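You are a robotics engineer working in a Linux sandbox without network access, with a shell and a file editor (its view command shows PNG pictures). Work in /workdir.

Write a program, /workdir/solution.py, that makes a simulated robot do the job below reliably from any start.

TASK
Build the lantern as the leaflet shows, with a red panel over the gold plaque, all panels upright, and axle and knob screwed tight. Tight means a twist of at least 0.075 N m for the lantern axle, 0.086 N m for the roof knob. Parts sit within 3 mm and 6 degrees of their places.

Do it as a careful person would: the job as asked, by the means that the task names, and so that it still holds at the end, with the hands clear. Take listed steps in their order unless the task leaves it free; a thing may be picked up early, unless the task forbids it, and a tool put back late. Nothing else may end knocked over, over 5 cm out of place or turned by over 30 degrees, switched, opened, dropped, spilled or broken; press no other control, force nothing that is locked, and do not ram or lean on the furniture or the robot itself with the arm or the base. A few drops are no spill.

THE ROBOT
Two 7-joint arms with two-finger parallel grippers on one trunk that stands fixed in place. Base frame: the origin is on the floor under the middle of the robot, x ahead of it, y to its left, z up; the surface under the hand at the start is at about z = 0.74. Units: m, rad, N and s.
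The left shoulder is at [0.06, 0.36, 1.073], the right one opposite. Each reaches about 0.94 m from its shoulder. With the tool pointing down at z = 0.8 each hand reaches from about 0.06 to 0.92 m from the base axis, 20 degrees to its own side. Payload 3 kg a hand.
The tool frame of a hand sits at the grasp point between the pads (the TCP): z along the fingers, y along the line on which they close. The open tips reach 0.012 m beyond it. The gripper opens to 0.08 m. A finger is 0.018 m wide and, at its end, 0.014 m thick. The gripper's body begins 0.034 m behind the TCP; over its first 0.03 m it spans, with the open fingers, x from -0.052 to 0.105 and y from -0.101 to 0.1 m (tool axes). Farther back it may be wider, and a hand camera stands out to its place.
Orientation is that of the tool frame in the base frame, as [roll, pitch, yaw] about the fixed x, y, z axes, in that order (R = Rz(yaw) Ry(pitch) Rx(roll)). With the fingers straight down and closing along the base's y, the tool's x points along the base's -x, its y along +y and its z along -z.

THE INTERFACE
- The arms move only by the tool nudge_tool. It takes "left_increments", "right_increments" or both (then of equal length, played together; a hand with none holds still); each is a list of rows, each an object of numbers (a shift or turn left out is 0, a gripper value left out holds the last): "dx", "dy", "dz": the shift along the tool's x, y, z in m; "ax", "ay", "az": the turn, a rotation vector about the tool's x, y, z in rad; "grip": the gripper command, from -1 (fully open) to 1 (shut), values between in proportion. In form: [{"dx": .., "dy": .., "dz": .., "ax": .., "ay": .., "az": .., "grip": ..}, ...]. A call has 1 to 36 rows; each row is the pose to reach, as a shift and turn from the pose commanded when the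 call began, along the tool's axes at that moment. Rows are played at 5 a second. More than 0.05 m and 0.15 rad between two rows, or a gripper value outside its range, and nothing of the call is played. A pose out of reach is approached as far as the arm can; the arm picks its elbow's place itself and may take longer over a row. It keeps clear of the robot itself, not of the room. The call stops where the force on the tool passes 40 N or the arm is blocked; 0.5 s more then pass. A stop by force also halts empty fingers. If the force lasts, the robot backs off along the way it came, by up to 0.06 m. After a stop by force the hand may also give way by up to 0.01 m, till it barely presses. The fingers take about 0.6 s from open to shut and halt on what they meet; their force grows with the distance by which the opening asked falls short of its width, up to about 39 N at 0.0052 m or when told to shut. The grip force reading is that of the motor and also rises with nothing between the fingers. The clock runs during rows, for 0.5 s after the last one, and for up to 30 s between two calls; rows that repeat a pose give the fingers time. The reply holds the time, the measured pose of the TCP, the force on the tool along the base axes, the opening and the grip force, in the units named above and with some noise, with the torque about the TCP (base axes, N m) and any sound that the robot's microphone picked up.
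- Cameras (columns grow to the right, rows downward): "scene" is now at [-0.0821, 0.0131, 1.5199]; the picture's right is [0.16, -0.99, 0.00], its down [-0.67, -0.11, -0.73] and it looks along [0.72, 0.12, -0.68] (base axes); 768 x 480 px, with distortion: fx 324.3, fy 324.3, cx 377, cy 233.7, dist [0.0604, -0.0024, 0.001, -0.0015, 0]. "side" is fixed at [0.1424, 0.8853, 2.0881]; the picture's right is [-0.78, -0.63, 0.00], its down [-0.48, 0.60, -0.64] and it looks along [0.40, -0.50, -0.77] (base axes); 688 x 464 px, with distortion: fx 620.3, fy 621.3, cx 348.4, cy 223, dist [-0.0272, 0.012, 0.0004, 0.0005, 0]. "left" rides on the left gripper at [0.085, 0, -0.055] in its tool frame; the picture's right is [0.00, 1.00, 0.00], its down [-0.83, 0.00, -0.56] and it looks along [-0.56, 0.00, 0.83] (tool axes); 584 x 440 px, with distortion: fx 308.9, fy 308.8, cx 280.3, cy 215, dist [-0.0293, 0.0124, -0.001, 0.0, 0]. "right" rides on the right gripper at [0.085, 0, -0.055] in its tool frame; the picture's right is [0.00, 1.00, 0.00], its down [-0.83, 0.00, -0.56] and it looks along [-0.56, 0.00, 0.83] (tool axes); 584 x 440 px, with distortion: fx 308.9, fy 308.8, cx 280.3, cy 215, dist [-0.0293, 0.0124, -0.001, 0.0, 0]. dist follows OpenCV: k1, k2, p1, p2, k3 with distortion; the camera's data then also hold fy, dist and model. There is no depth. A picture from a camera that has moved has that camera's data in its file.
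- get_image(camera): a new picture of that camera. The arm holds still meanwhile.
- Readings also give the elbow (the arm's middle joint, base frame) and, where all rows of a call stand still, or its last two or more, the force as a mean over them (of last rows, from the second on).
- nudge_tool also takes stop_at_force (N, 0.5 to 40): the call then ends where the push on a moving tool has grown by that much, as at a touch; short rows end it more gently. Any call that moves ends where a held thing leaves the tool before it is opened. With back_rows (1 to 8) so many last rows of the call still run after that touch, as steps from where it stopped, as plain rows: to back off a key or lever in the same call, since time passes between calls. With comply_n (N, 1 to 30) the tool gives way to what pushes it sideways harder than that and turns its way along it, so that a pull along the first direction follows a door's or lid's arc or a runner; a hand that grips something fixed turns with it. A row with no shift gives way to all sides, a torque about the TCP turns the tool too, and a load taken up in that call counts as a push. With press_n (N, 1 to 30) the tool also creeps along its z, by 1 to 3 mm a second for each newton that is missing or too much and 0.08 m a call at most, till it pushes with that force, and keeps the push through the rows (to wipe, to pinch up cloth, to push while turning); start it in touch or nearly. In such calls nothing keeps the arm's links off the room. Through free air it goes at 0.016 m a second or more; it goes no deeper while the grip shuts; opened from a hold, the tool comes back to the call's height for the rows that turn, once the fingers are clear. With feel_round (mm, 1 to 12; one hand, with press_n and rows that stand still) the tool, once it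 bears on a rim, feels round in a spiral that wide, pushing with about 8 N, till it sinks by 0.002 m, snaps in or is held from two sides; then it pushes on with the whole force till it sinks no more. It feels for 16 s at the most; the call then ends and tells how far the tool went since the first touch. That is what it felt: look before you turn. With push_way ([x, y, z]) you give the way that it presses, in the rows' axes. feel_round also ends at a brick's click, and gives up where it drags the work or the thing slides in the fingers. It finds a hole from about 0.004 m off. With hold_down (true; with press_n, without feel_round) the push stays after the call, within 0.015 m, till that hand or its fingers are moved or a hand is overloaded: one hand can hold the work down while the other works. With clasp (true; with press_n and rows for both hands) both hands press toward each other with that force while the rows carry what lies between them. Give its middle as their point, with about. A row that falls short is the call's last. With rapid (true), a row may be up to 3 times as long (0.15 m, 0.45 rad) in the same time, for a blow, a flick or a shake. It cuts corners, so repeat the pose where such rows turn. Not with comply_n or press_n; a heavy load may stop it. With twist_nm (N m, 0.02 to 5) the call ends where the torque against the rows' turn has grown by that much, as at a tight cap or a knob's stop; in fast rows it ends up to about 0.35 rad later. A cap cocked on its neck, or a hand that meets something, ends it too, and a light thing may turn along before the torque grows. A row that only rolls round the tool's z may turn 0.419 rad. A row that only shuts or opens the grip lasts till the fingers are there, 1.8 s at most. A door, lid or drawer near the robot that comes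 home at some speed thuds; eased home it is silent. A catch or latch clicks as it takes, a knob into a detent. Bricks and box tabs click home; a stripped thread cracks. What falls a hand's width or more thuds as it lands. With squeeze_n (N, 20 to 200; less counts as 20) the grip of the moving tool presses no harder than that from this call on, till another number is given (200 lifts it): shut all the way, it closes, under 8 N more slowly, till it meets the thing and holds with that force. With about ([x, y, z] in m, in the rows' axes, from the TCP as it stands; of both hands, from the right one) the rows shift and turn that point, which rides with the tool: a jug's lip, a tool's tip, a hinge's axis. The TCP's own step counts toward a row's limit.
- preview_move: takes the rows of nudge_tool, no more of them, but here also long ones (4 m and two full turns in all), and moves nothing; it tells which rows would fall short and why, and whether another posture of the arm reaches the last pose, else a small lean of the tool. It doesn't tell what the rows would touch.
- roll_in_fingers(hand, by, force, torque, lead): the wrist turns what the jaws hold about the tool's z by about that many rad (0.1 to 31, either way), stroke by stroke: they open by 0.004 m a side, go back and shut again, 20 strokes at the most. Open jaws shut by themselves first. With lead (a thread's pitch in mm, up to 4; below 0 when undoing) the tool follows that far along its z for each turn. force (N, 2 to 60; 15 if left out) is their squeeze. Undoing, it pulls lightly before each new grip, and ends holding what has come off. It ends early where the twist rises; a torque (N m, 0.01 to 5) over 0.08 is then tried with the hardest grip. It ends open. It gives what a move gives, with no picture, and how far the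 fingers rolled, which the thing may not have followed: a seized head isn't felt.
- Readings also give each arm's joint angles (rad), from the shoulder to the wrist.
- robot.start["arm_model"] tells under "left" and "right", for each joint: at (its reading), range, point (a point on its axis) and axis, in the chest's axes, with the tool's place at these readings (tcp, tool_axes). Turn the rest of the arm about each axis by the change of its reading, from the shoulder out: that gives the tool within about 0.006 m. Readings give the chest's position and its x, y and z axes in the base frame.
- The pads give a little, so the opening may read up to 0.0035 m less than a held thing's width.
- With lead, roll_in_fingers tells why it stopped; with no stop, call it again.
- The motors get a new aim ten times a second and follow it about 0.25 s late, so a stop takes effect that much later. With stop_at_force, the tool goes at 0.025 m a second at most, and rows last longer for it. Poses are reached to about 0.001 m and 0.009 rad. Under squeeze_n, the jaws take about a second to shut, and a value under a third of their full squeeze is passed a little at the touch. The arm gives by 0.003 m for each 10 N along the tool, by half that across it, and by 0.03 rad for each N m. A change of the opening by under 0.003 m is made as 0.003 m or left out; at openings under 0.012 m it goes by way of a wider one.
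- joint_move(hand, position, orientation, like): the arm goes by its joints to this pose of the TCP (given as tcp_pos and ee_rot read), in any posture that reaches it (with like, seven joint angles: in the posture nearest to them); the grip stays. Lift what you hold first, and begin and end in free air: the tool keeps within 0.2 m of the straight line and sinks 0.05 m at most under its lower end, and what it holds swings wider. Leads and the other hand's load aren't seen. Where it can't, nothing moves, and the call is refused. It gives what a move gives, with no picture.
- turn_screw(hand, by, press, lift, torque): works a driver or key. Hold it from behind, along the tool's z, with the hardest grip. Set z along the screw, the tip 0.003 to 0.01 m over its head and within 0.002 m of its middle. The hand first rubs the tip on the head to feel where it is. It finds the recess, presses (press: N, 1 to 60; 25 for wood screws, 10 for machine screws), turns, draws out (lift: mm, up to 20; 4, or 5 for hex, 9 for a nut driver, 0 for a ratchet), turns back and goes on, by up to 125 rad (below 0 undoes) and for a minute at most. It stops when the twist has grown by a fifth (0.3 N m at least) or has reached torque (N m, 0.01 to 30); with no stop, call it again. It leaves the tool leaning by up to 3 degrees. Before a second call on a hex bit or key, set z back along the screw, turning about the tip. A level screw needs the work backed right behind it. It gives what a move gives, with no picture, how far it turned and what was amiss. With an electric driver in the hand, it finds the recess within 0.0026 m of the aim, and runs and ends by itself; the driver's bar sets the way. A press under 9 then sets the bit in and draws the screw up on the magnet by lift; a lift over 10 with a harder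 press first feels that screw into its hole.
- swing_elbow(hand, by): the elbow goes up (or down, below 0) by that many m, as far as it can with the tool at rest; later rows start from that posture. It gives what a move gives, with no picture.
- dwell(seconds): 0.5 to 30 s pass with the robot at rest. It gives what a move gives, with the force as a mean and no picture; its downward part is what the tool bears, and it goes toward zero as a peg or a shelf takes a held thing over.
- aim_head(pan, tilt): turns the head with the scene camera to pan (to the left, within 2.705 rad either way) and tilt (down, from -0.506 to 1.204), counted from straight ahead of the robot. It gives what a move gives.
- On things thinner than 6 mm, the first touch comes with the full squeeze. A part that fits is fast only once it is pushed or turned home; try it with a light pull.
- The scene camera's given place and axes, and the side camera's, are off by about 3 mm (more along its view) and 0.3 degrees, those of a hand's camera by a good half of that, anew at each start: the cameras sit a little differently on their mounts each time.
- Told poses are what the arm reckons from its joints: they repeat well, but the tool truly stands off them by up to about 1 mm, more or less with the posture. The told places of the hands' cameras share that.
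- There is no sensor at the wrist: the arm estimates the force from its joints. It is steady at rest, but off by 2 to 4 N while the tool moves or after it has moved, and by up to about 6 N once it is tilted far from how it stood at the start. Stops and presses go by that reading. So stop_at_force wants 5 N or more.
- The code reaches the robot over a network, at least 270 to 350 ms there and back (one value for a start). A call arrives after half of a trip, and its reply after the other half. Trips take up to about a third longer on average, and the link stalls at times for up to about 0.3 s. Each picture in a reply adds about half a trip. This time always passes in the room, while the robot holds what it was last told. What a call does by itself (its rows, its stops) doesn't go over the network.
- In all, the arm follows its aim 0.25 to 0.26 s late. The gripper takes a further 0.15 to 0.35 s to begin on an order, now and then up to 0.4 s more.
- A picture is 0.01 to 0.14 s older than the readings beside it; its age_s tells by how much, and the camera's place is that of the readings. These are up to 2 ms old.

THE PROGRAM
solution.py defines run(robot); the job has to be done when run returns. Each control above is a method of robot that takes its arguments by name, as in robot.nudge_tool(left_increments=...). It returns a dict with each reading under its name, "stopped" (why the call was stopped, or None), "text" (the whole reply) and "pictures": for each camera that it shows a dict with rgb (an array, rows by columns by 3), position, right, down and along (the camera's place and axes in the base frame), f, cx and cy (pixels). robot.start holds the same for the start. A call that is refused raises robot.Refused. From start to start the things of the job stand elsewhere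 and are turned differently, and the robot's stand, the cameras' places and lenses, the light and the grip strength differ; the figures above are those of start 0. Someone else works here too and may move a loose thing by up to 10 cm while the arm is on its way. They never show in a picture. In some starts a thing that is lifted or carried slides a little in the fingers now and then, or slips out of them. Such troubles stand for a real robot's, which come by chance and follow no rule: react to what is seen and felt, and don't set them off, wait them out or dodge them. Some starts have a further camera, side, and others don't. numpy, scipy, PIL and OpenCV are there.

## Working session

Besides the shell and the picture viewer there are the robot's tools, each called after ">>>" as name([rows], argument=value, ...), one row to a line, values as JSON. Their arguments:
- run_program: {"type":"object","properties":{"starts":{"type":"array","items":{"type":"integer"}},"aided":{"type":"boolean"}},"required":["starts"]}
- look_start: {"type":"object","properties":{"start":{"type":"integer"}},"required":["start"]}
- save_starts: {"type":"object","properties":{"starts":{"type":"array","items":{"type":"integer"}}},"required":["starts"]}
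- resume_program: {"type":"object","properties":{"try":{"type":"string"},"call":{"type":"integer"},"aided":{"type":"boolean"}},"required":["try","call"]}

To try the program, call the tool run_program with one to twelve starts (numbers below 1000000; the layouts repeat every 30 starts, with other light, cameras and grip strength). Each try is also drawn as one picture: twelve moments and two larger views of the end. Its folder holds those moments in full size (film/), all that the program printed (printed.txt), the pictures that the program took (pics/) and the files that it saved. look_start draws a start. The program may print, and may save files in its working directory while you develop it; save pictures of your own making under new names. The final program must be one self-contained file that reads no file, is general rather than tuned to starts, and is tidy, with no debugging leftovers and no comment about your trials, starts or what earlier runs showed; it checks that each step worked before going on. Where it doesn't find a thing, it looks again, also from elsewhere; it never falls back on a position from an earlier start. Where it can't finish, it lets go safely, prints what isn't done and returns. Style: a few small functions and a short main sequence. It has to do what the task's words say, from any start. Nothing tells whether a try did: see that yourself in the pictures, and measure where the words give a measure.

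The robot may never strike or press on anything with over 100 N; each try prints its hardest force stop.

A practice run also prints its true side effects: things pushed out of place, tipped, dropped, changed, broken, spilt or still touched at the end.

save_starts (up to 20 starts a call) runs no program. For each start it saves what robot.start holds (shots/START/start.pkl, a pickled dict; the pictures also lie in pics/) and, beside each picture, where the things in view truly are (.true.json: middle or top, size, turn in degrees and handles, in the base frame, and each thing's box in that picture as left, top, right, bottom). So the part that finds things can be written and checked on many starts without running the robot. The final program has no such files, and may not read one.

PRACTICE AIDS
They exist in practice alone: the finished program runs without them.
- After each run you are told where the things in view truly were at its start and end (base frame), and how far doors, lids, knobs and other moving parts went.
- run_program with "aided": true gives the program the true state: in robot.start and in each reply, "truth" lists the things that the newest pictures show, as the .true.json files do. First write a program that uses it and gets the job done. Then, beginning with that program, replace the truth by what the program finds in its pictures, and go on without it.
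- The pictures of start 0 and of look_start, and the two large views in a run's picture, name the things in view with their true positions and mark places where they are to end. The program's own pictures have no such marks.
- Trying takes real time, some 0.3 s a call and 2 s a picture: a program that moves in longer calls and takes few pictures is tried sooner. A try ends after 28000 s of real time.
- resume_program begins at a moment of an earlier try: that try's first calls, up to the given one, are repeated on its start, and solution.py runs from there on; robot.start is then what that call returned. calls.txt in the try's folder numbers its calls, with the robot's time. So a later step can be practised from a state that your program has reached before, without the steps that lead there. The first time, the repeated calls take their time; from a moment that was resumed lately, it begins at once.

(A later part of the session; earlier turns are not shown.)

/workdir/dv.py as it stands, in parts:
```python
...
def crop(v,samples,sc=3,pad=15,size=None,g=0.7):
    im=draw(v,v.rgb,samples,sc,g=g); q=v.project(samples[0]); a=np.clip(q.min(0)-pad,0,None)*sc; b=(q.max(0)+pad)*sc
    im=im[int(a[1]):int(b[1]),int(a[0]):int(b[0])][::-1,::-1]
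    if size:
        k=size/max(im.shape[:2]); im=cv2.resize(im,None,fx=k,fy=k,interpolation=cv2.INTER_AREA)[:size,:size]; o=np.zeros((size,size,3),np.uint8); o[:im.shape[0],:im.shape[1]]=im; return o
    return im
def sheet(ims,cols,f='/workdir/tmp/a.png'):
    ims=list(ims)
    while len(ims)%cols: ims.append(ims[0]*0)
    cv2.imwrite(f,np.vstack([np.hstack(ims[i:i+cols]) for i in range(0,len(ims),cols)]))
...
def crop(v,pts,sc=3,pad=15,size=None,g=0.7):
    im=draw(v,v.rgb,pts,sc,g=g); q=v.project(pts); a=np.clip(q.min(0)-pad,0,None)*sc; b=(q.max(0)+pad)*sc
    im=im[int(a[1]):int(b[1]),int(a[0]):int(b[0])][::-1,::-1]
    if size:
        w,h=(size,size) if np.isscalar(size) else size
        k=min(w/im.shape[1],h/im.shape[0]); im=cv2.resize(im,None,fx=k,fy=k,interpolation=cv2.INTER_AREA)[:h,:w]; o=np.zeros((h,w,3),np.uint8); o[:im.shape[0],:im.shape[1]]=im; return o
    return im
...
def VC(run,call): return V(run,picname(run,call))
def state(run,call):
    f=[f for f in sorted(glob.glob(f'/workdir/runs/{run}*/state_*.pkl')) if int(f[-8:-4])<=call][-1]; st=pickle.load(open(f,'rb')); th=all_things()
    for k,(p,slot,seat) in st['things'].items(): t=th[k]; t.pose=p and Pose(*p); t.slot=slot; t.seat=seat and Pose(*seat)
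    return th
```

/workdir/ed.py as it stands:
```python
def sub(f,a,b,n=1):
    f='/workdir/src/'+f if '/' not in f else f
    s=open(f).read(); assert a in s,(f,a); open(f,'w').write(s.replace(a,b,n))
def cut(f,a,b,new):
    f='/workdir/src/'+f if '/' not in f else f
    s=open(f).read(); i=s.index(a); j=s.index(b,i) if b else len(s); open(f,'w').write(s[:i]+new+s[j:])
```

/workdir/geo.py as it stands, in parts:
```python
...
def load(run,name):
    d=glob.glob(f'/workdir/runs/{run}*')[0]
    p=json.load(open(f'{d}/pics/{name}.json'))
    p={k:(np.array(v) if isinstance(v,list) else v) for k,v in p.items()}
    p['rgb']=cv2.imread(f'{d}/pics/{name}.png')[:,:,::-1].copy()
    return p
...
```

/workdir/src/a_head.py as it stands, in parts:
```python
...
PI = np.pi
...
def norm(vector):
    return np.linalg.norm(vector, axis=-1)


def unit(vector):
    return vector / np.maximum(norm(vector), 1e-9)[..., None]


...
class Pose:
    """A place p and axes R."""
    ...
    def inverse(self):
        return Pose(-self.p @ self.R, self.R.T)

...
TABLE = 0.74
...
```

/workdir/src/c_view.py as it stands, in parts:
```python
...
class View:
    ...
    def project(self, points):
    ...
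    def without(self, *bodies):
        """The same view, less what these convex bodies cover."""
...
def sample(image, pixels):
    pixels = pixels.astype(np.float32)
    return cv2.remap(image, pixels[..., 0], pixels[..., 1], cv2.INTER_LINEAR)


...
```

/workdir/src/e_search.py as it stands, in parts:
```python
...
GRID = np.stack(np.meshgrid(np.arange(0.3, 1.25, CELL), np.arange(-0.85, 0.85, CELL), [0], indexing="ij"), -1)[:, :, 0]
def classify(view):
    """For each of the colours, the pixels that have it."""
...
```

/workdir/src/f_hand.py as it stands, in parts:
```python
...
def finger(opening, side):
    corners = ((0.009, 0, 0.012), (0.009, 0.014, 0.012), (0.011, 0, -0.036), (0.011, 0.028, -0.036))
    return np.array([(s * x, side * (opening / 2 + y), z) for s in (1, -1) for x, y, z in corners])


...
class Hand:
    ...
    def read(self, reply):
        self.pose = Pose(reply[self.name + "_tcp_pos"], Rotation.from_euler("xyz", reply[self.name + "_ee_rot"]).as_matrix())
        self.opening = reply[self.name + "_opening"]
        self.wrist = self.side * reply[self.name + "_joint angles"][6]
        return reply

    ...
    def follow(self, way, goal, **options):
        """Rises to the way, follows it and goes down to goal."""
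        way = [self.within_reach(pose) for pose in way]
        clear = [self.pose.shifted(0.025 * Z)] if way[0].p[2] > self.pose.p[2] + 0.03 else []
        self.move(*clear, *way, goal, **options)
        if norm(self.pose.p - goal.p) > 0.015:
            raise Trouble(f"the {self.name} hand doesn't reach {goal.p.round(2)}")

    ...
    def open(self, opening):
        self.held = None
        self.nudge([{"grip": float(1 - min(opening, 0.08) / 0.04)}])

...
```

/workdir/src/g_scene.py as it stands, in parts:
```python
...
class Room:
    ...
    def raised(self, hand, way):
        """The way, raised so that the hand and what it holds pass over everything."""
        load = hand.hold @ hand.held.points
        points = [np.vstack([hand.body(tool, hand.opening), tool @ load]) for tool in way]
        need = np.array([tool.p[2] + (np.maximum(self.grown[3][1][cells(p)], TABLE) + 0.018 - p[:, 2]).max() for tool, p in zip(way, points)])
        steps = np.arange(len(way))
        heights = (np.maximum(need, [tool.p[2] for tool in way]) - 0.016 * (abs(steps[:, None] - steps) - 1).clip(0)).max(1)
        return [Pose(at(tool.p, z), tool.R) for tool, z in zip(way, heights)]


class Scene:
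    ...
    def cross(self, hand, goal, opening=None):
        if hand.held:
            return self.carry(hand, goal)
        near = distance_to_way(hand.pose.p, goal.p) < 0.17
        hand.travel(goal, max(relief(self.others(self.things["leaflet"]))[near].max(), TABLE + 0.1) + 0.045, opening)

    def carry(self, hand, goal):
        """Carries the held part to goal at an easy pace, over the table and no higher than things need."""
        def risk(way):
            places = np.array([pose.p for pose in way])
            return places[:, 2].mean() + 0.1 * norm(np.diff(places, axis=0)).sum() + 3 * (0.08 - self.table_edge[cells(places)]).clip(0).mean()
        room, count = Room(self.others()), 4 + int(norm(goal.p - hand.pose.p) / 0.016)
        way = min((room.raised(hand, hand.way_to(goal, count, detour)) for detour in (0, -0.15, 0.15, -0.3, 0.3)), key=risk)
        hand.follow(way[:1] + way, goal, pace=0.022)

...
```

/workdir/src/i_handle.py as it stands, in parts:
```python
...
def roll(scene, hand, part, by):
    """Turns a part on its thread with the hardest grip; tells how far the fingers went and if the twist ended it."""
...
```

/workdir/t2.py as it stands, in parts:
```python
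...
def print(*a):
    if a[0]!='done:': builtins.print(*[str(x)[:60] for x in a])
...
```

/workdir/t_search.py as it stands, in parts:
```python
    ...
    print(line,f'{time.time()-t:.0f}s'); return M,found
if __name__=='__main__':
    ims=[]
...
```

View /workdir/tmp/a.png

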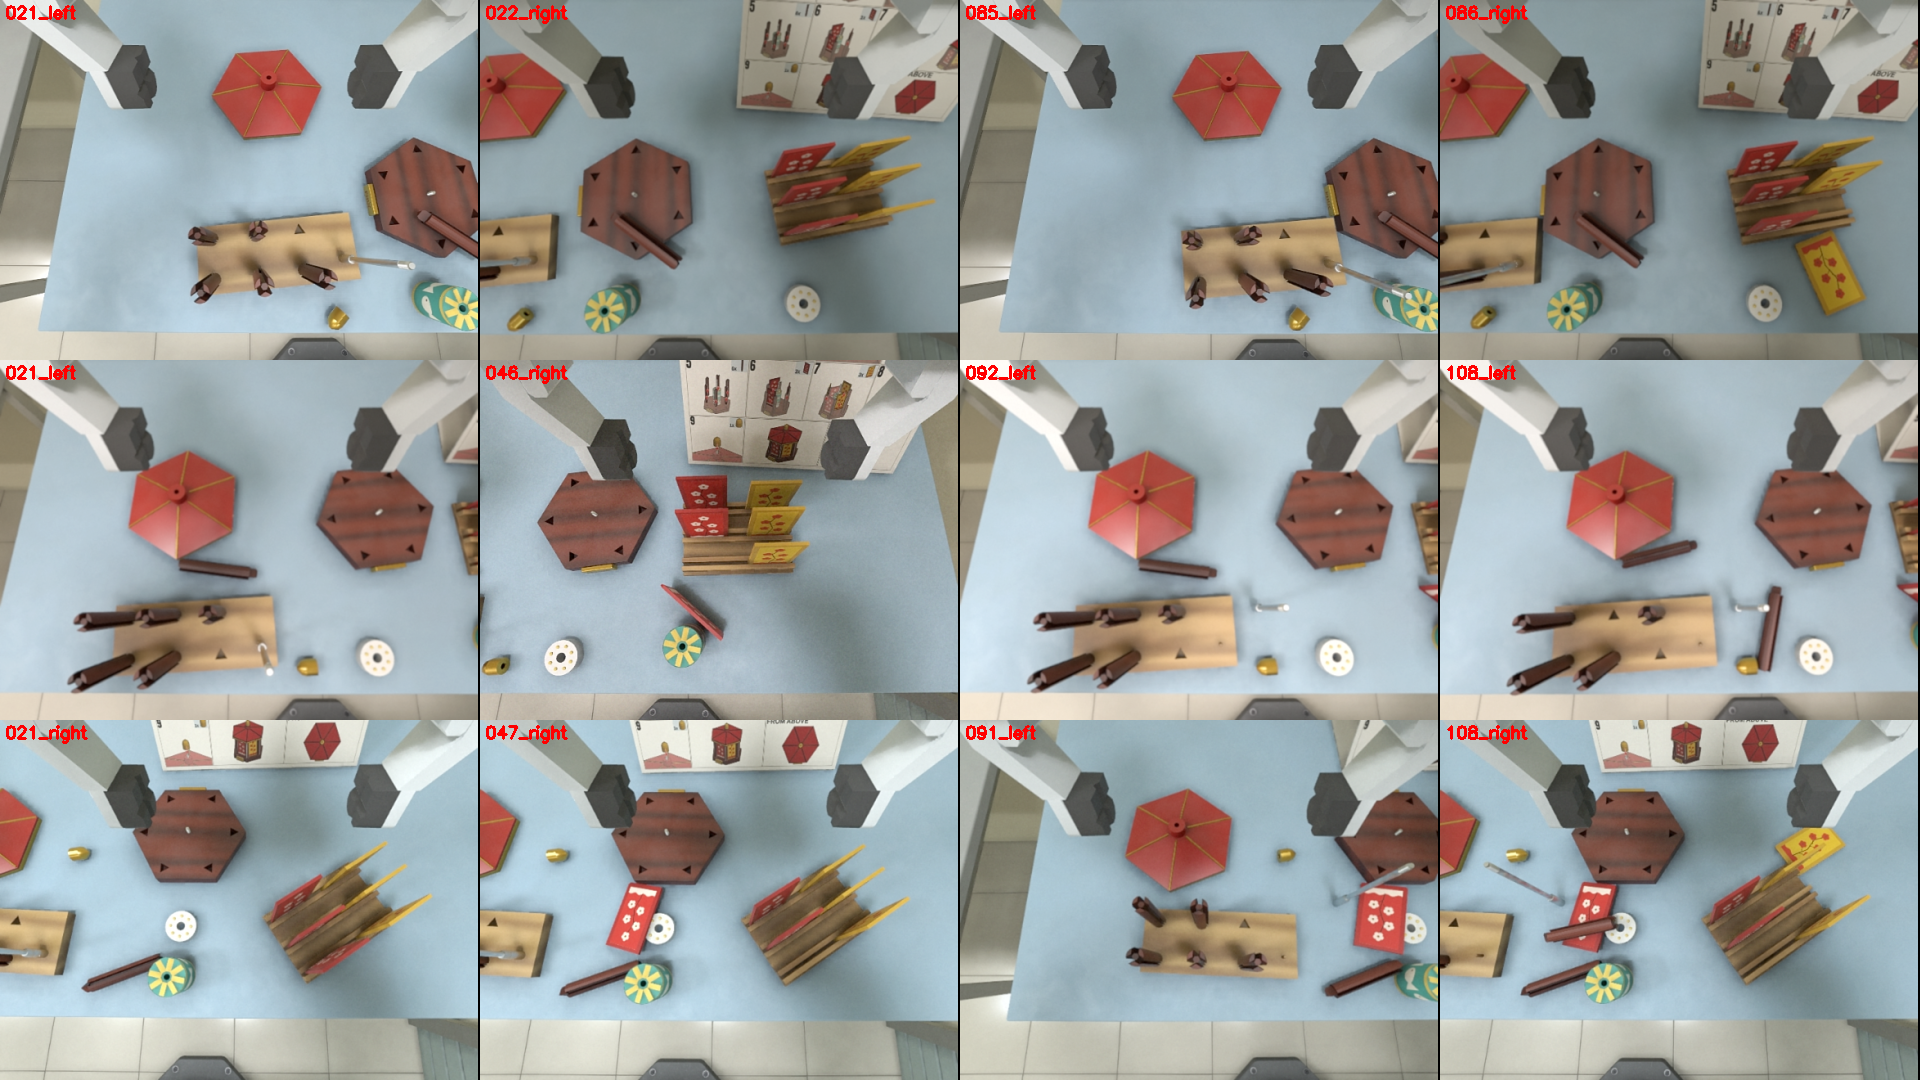

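```bash
cd /workdir
python - <<'E'
from ed import *
sub('src/g_scene.py',"TABLE) + 0.018 - p[:, 2])","TABLE) + 0.03 - p[:, 2])")
sub('src/g_scene.py',"hand.follow(way[:1] + way, goal, pace=0.022)","hand.follow(2 * way[:1] + way + way[-1:], goal, pace=0.022)  # repeated poses keep the corners square")
E
cat > t3.py <<'E'
from dv import *
pal=dict(table=(90,60,30),white=(255,255,255),wood=(0,200,0),red=(0,0,255),tan=(120,160,200),gold=(0,220,255),teal=(200,200,0))
ims=[]
for run,c in [('025_start61',17),('025_start61',22),('025_start63',73),('025_start68',87),('025_start69',79),('025_start65',67)]:
    v=VC(run,c); cl=classify(v); im=np.zeros(v.rgb.shape,np.uint8)
    for k,m in cl.items(): im[m>0]=pal[k]
    ims+=[cv2.resize(x[::-1,::-1],(480,362)) for x in (v.rgb[:,:,::-1],im)]
sheet(ims,4)
E
python t3.py
```

```text
(no output)
```

View /workdir/tmp/a.png

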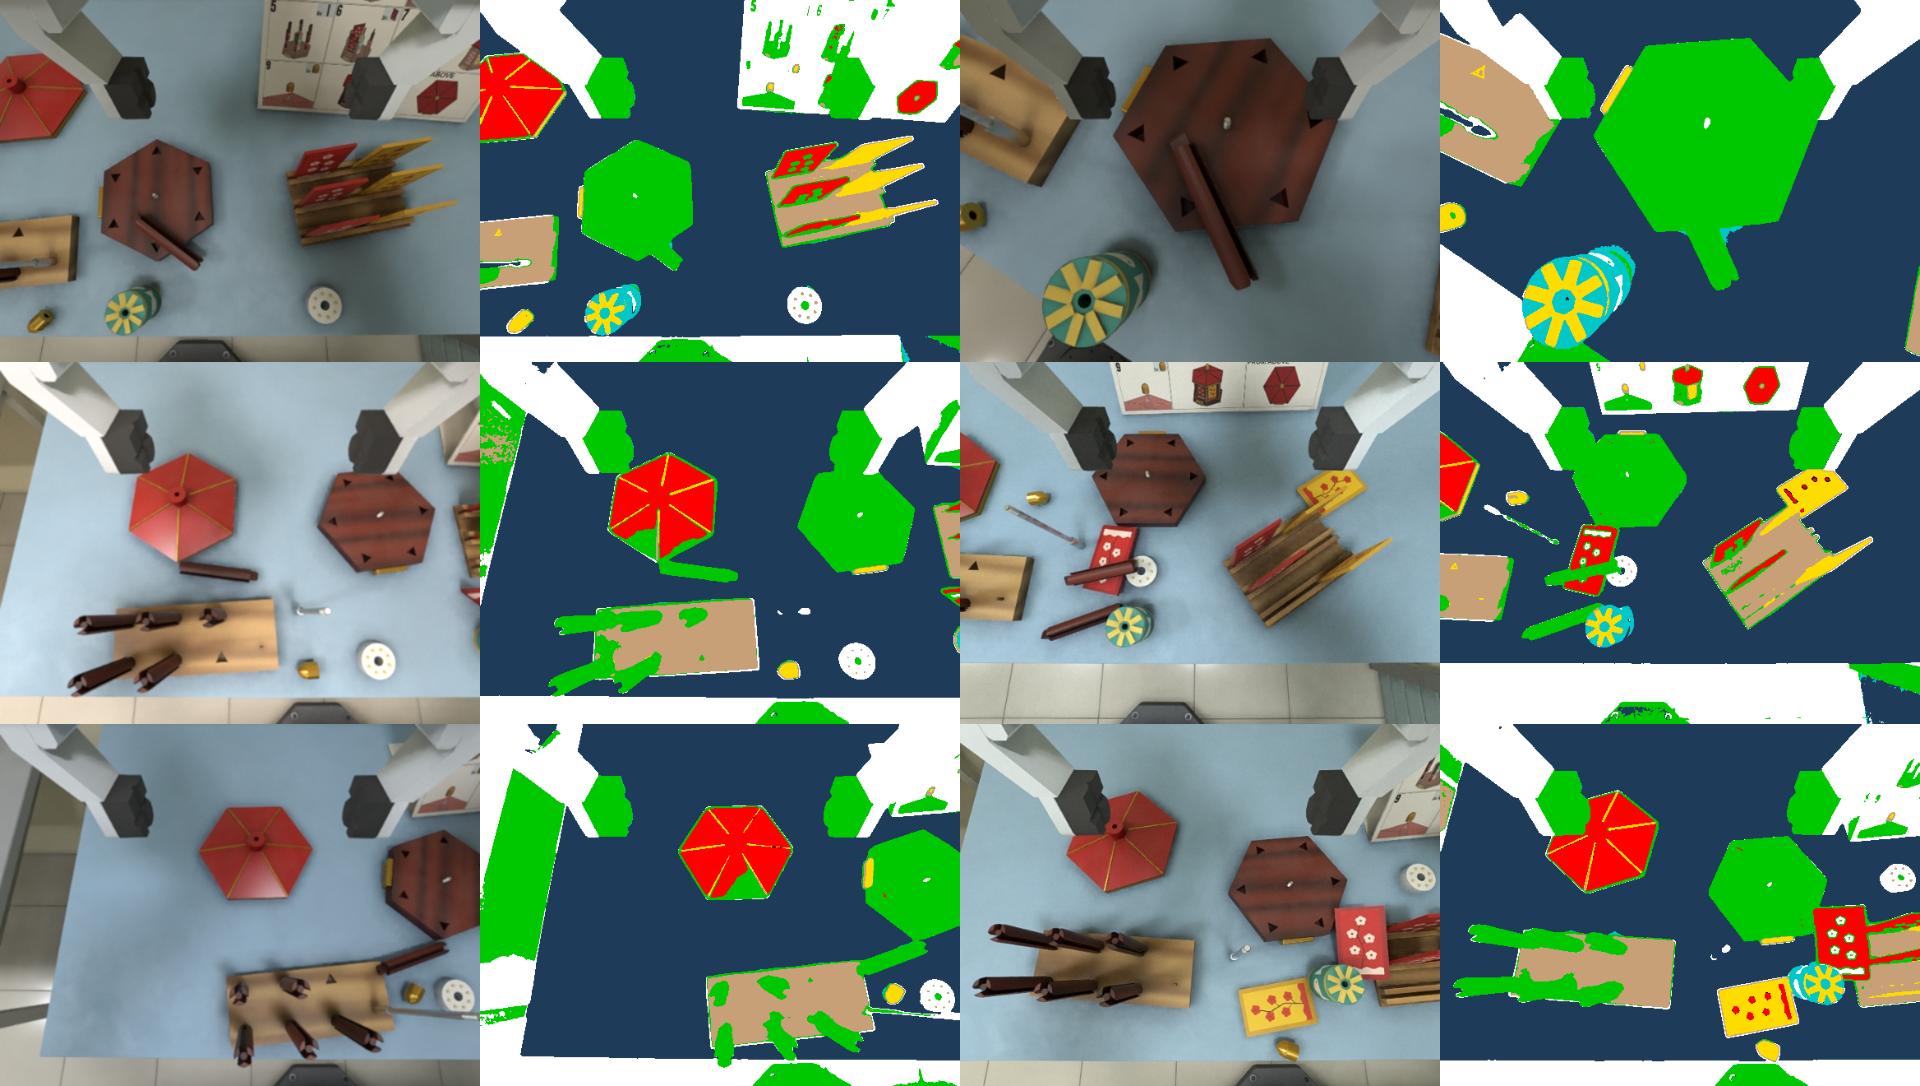

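```bash
cd /workdir && cat > t4.py <<'E'
from dv import *
from scipy.spatial import ConvexHull
DICE = np.random.default_rng(0)
def skin(bodies, count=150):
    hulls = [ConvexHull(body) for body in bodies]
    corners = np.vstack([hull.points[hull.simplices] for hull in hulls])
    areas = norm(np.cross(corners[:, 1] - corners[:, 0], corners[:, 2] - corners[:, 0])) / 2
    faces = np.searchsorted(areas.cumsum(), (np.arange(count) + 0.5) / count * areas.sum())
    points = np.einsum("nk,nkc->nc", DICE.dirichlet(np.ones(3), count), corners[faces])
    return points, np.vstack([hull.equations[:, :3] for hull in hulls])[faces] / count

SAME = dict(wood=("base", "post", "roof", "leaflet", 'comb'), red=("roof", "red", "leaflet"), gold=("yellow", "drum", "knob", "leaflet"), thin=("",), teal=('leaflet',))
def evidence(others, view, colour, top):
    def outside(things):
        return cv2.erode(view.without(*[thing.pose @ body for thing in things for body in thing.bodies]).free, np.ones((7, 7)))
    if colour == 'thin':
        grey = view.colour.mean(2); shows = abs(grey - cv2.medianBlur((grey * 45).astype(np.uint8), 2 * int(5 / max(view.camera.p[2] - TABLE, .25)) + 1) / 45 - .01) > 0.06
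    else: shows = classify(view)[colour] > 0
    unexplained = outside([t for t in others if t.name.startswith(SAME[colour])]) * top
    return np.where(shows, unexplained, -outside([t for t in others if t.height > 0.05]) ).astype(np.float32)

def hunt(views, clues, part, places):
    points, normals = skin(part.bodies); middle = np.array([0, 0, part.height / 2]); points = points - middle
    def score(p, R):
        world, facing = p[:, None] + points @ R.transpose(0, 2, 1), normals @ R.transpose(0, 2, 1)
        total = 0
        for view, clue in zip(views, clues):
            rays = view.camera.p - p
            area = np.einsum("pnc,pc->pn", facing, unit(rays)).clip(0) / (0.05 + norm(rays)[:, None]) 
            total = total + (area * sample(clue, view.project(world))).sum(1)
        low = world[..., 2].min(1) - TABLE
        return total - 40 * (-low).clip(0) - 1 * low.clip(0)
    rests = Rotation.from_rotvec(PI / 2 * np.array([X, Y, 0 * Z, X]))
    n = 3000
    turns = Rotation.from_rotvec(DICE.uniform(0, 2 * PI, (n, 1)) * Z) * rests[DICE.integers(4, size=n)]
    p = places[DICE.integers(len(places), size=n)] * (1, 1, 0) + DICE.normal(0, .015, (n, 3))
    p[:, 2] = TABLE - (points @ turns.as_matrix().transpose(0, 2, 1))[..., 2].min(1) + DICE.exponential(.01, n)
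    for size in np.geomspace(1, 0.04, 16):
        s = score(p, turns.as_matrix()); best = np.argsort(-s)[:40].repeat(15)
        top = s[best[0]], p[best[0]], turns[best[0]].as_matrix()
        jump = size * (np.arange(len(best)) % 15 > 0)[:, None] * DICE.uniform(.2, 1, (len(best), 1))
        p = p[best] + DICE.normal(0, 0.015, (len(best), 3)) * jump
        turns = Rotation.from_rotvec(DICE.normal(0, 0.35, (len(best), 3)) * jump) * turns[best]
    return Pose(top[1] - top[2] @ middle, top[2]), top[0]

def case(r, d):
    run=f'025_start{r}'; log=open(f'runs/{run}/log.txt').read()
    pics=[(int(a),b) for a,b in re.findall(r'\[(\d+) \d+s\] pic (\w+)',log)]
    i=[a for a,b in pics].index(d['call']); far=[VC(run,a) for a,b in pics[i-3:i]]
    close=[VC(run,a) for a,b in pics[i+1:i+3]] if d['new'] else []
    hide=lambda v:v.without(*[v.tool@finger(.08,s) for s in (1,-1)])
    far=[hide(v) for v in far[:2]]+far[2:]; close=[hide(v) for v in close]
    th=state(run,d['call']); st=pickle.load(open(f'runs/{run}/state_{d["call"]:04d}.pkl','rb'))
    top=np.unpackbits(st['edge'])[:GRID[...,0].size].reshape(GRID.shape[:2])>0
    return th,far,close,top
def table_mask(view,top):
    m=np.zeros_like(view.free); pts=GRID[top][::7]; pts=pts[(view.camera.inverse()@(pts+TABLE*Z))[:,2]>.03]
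    cv2.fillConvexPoly(m,cv2.convexHull(view.project(np.vstack([pts+TABLE*Z])).round().astype(np.int32)),1); return m
if __name__=='__main__':
  ims=[]
  for r in map(int,sys.argv[2:]):
    for d in json.load(open(f'runs/025_start{r}/drops.json')):
        kind=d['part'].split()[0]
        if not re.match(sys.argv[1],kind): continue
        th,far,close,top=case(r,d); part=th[d['part']]; colour=dict(post='wood',red='red',yellow='gold',axle='thin',drum='teal')[kind]
        others=[t for t in th.values() if t.pose and t is not part]
        t=time.time(); clues=[evidence(others,v,colour,table_mask(v,top)) for v in far]
        vote=sum(sample(c,v.project(GRID+(TABLE+.02)*Z)).clip(0) for c,v in zip(clues[:2],far))*top
        places=GRID[cv2.blur(vote,(3,3))>.5*cv2.blur(vote,(3,3)).max()]
        P,s=hunt(far,clues,part,places); c=P@(0,0,part.height/2)
        T=min([t for t in d['truth'] if {'post':'grooved'}.get(kind,kind) in t['name']] or [dict(centre=[0,0,0])],key=lambda t:norm(np.array(t['centre'])-c))
        print(r,d['call'],d['part'],f'{s:.2f}',c.round(3),'tilt %.0f'%np.degrees(np.arccos(abs(P.R[2,2]))),'err',((c-T['centre'])*1e3).round(),T.get('tilt'),f'{time.time()-t:.1f}s')
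        v=min(far[:2],key=lambda v:norm(v.camera.p-c)); k=far.index(v); v.rgb=(v.rgb*(0.75+0.25*clues[k][...,None])).astype(np.uint8)
        ims.append(crop(v,P@np.vstack([np.linspace(a,b,8) for body in part.bodies for a,b in zip(body,np.roll(body,len(body)//2,0))][::1 if len(part.bodies[0])<9 else 3]),pad=50,size=300))
  sheet(ims,6)
E
python t4.py 'post|red|yellow' 60 61 62 63 65 68 69
```

```text
60 19 post 4 0.35 [0.792 0.286 0.81 ] tilt 2 err [2. 1. 1.] 0 0.7s
60 53 yellow panel 1 0.25 [ 0.709 -0.253  0.806] tilt 10 err [16. -1. -3.] 6 0.6s
60 90 post 1 0.32 [0.792 0.285 0.81 ] tilt 3 err [2. 0. 1.] 0 0.6s
61 19 post 3 0.26 [ 0.615 -0.062  0.767] tilt 84 err [ 0.  4. -9.] 90 0.6s
61 37 red panel 0 0.17 [ 0.638 -0.338  0.816] tilt 11 err [ 4. -3.  7.] 6 0.6s
61 52 yellow panel 0 0.78 [ 0.55  -0.447  0.747] tilt 88 err [-9. -3.  5.] 90 0.6s
61 89 post 0 0.48 [0.553 0.148 0.818] tilt 5 err [-1.  2.  1.] 0 0.6s
62 19 post 4 0.57 [0.663 0.08  0.819] tilt 2 err [ 1. -1. 10.] 0 0.6s
62 38 red panel 0 0.15 [ 0.594 -0.362  0.792] tilt 81 err [  4. -44. -17.] 6 0.6s
62 53 yellow panel 2 0.35 [ 0.705 -0.426  0.802] tilt 6 err [ 4. -5. -7.] 6 0.6s
62 86 post 0 1.12 [0.542 0.091 0.769] tilt 74 err [0. 0. 2.] 104 0.6s
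63 19 post 0 0.62 [0.664 0.337 0.752] tilt 90 err [-1.  1.  0.] 90 0.6s
63 38 red panel 0 0.14 [ 0.595 -0.142  0.809] tilt 9 err [-0.  2. 31.] 90 0.6s
63 57 yellow panel 1 0.30 [ 0.61 -0.33  0.78] tilt 85 err [ -5. -16.   2.] 90 0.6s
63 90 post 4 1.12 [0.558 0.143 0.752] tilt 90 err [-8.  2.  0.] 90 0.7s
65 19 post 3 0.38 [0.642 0.415 0.836] tilt 26 err [ 3. 19. 19.] 0 0.6s
65 33 red panel 0 0.86 [0.645 0.01  0.771] tilt 79 err [ -4. -11.   2.] 76 0.6s
65 52 yellow panel 0 0.93 [0.547 0.162 0.751] tilt 88 err [ 2. -2.  9.] 90 0.7s
65 84 post 4 0.61 [0.751 0.309 0.769] tilt 82 err [ 4. 19. 17.] 90 0.6s
68 19 post 3 1.05 [0.583 0.021 0.752] tilt 89 err [-0.  1.  0.] 90 0.6s
68 39 red panel 0 0.99 [ 0.677 -0.03   0.753] tilt 89 err [-10.   0.  -1.] 90 0.6s
68 59 yellow panel 1 0.33 [ 0.817 -0.429  0.754] tilt 86 err [-14.  12.  12.] 90 0.6s
68 89 post 1 1.10 [0.582 0.007 0.752] tilt 90 err [  5. -11.  -0.] 90 0.6s
69 19 post 3 1.05 [ 0.616 -0.002  0.76 ] tilt 83 err [-1. -5.  0.] 97 0.6s
69 39 red panel 1 0.65 [ 0.68  -0.267  0.762] tilt 85 err [ -2. -20.   2.] 73 0.7s
69 64 yellow panel 2 0.23 [ 0.766 -0.45   0.784] tilt 55 err [  5. -34. -25.] 6 0.6s
69 110 post 0 0.76 [0.566 0.134 0.772] tilt 77 err [-4.  6. -2.] 90 0.6s
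```

View /workdir/tmp/a.png

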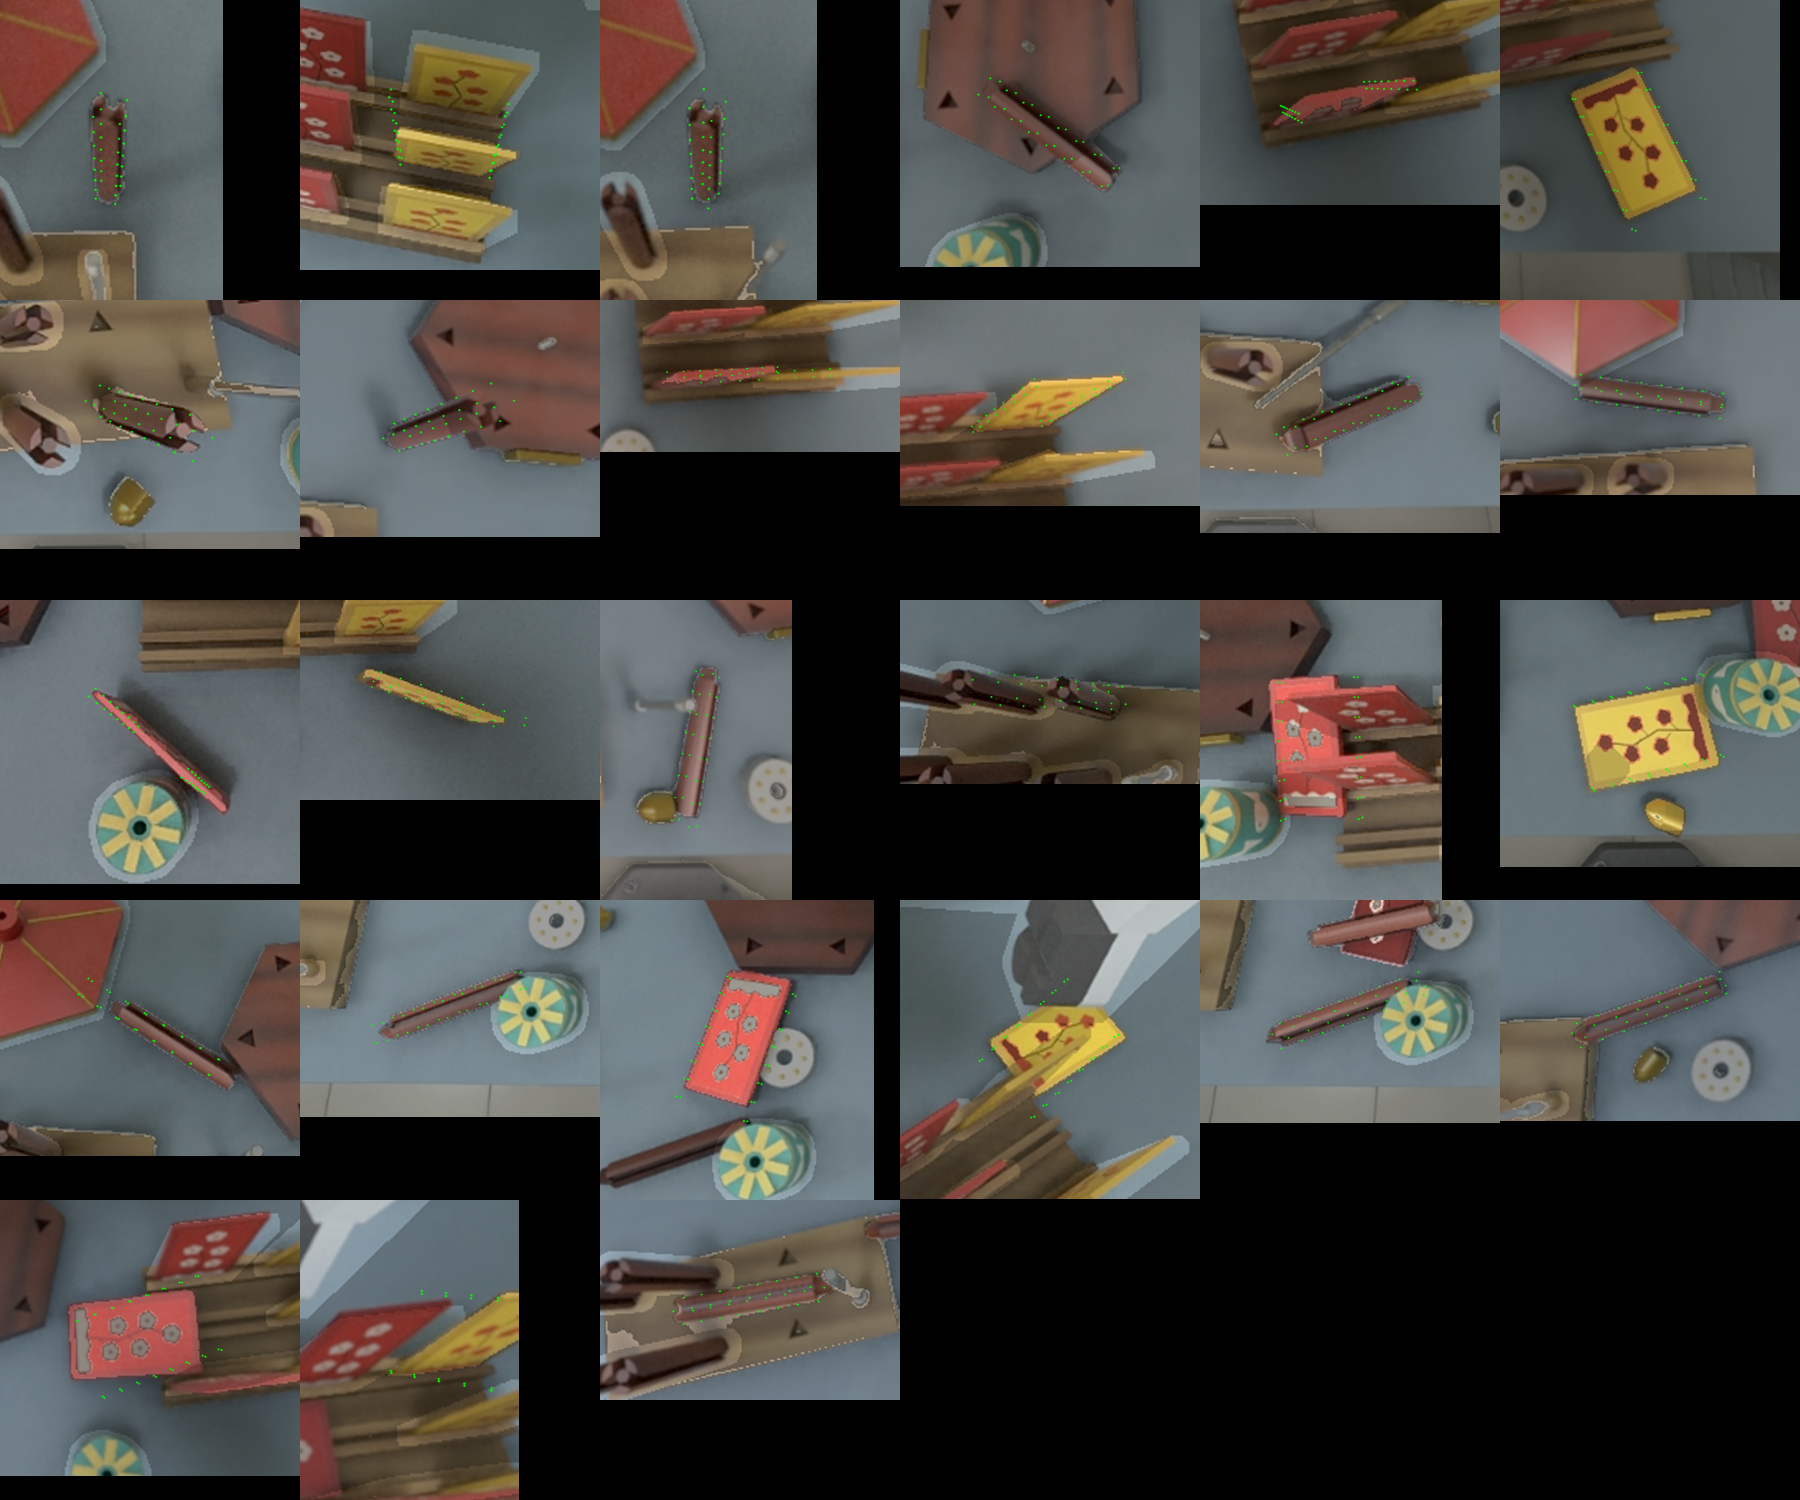

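```bash
cd /workdir && python - <<'E'
s=open('t4.py').read()
a=s.index('def hunt'); b=s.index('def case')
s=s[:a]+'''def covered(clue, pixels):
    outline = cv2.convexHull(pixels.round().astype(np.int32))
    low, high = outline.min((0, 1)).clip(0), outline.max((0, 1)).clip(0) + 1
    patch = clue[low[1]:high[1], low[0]:high[0]]
    return patch[cv2.fillConvexPoly(np.zeros(patch.shape, np.uint8), outline - low, 1) > 0].sum() if patch.size else 0

def hunt(views, clues, part, places):
    middle = part.height / 2 * Z; points = np.vstack(part.bodies) - middle
    def score(p, R):
        world = p[:, None] + points @ R.transpose(0, 2, 1)
        total = sum(np.array([covered(clue, q) for q in view.project(world)]) * norm(view.camera.p - places.mean(0)) for view, clue in zip(views, clues)) / 1000
        low = world[..., 2].min(1) - TABLE
        return total - 100 * (-low).clip(0) - 1 * low.clip(0)
    rests = Rotation.from_rotvec(PI / 2 * np.array([X, Y, 0 * Z, X]))
    n = 2000
    turns = Rotation.from_rotvec(DICE.uniform(0, 2 * PI, (n, 1)) * Z) * rests[np.arange(n) % 4]
    p = places[DICE.integers(len(places), size=n)] * (1, 1, 0) + DICE.normal(0, .015, (n, 3))
    p[:, 2] = TABLE - (points @ turns.as_matrix().transpose(0, 2, 1))[..., 2].min(1) + DICE.exponential(.01, n)
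    s = score(p, turns.as_matrix()); keep = np.argsort(-s)[:60]
    for size, count in zip(np.geomspace(1, 0.05, 30), np.geomspace(60, 4, 30).astype(int)):
        keep = np.argsort(-s)[:count]; s, p, turns = s[keep], p[keep], turns[keep]
        k = 400 // count; parent = np.arange(count).repeat(k)
        jump = size * DICE.uniform(.1, 1, (len(parent), 1))
        p2 = p[parent] + DICE.normal(0, 0.012, (len(parent), 3)) * jump
        t2 = Rotation.from_rotvec(DICE.normal(0, 0.3, (len(parent), 3)) * jump) * turns[parent]
        s2 = score(p2, t2.as_matrix()); best = s2.reshape(count, k).argmax(1) + k * np.arange(count); up = s2[best] > s
        s[up], p[up] = s2[best[up]], p2[best[up]]; turns = Rotation.from_quat(np.where(up[:, None], t2[best].as_quat(), turns.as_quat()))
    i = s.argmax(); R = turns[i].as_matrix()
    return Pose(p[i] - R @ middle, R), s[i]

'''+s[b:]
s=s.replace("else: shows = classify(view)[colour] > 0","else:\n        shows = (classify(view)[colour] > 0).astype(np.uint8)\n        if colour != 'wood': shows = cv2.drawContours(shows, cv2.findContours(shows, cv2.RETR_EXTERNAL, cv2.CHAIN_APPROX_SIMPLE)[0], -1, 1, -1)")
s=s.replace("P,s=hunt(far,clues,part,places); c=P@(0,0,part.height/2)","""P,s=hunt(far,clues,part,places+TABLE*Z); c=c0=P@(0,0,part.height/2)
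        if not close or norm(np.array(d['new'][0]['centre'])-c)>.1:
            if not close or kind not in d['new'][0]['name']: continue
            c=np.array(d['new'][0]['centre'])
        clues+=[evidence(others,v,colour,table_mask(v,top)) for v in close]
        P,s=hunt(far+close,clues,part,c[None]); c=P@(0,0,part.height/2); pickle.dump((P.p,P.R),open(f'tmp/h_{r}_{d["call"]}.pkl','wb'))""")
s=s.replace("'err',","'err',((c0-T['centre'])*1e3).round(),")
a=s.index("        v=min(far[:2]"); b=s.index("  sheet(")
s=s[:a]+"        for v in close: ims.append(crop(v,P@np.vstack([np.linspace(a,b,8) for body in part.bodies for a,b in zip(body,np.roll(body,len(body)//2,0))][::1 if len(part.bodies[0])<9 else 6]),pad=25,size=320))\n"+s[b:]
open('t4.py','w').write(s)
E
python t4.py 'post' 60 61 62 63 65 66 68 69
```

```text
60 19 post 4 0.90 [0.792 0.287 0.81 ] tilt 3 err [-3.  2.  7.] [2. 2. 1.] 0 2.9s
60 90 post 1 1.28 [0.645 0.409 0.811] tilt 13 err [ -3.  10. -16.] [-1.  1. -8.] 14 2.8s
61 19 post 3 1.31 [ 0.614 -0.064  0.775] tilt 87 err [  4.   1. -11.] [-1.  2. -1.] 90 3.4s
62 19 post 4 1.35 [0.662 0.081 0.81 ] tilt 1 err [-0. -5.  6.] [-0. -0.  1.] 0 3.1s
62 86 post 0 4.53 [0.542 0.092 0.765] tilt 79 err [ 1. -2. -0.] [-0.  1. -2.] 104 3.4s
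63 19 post 0 3.48 [0.665 0.338 0.752] tilt 90 err [-1.  1.  2.] [0. 2. 0.] 90 3.1s
63 90 post 4 3.22 [0.693 0.336 0.753] tilt 89 err [-129. -192.    0.] [-1.  4.  1.] 90 3.1s
65 84 post 4 3.07 [0.744 0.288 0.752] tilt 90 err [-2.  6. 13.] [-3. -2.  0.] 90 3.3s
66 19 post 0 0.00 [0.582 0.353 0.81 ] tilt 3 err [ 135. -347.  -63.] [ 3. -1. -7.] 0 2.9s
68 19 post 3 4.49 [0.584 0.017 0.752] tilt 90 err [ 2. -5.  0.] [ 1. -3.  0.] 90 3.3s
68 89 post 1 4.80 [0.58  0.011 0.752] tilt 90 err [  4. -10.   1.] [ 3. -7. -0.] 90 3.4s
69 19 post 3 4.23 [0.617 0.001 0.758] tilt 85 err [-0. -6.  0.] [-0. -2. -2.] 97 3.1s
69 110 post 0 -0.00 [0.507 0.235 0.81 ] tilt 1 err [  61. -112.  -41.] [ 1. -3. -7.] 0 2.9s
```

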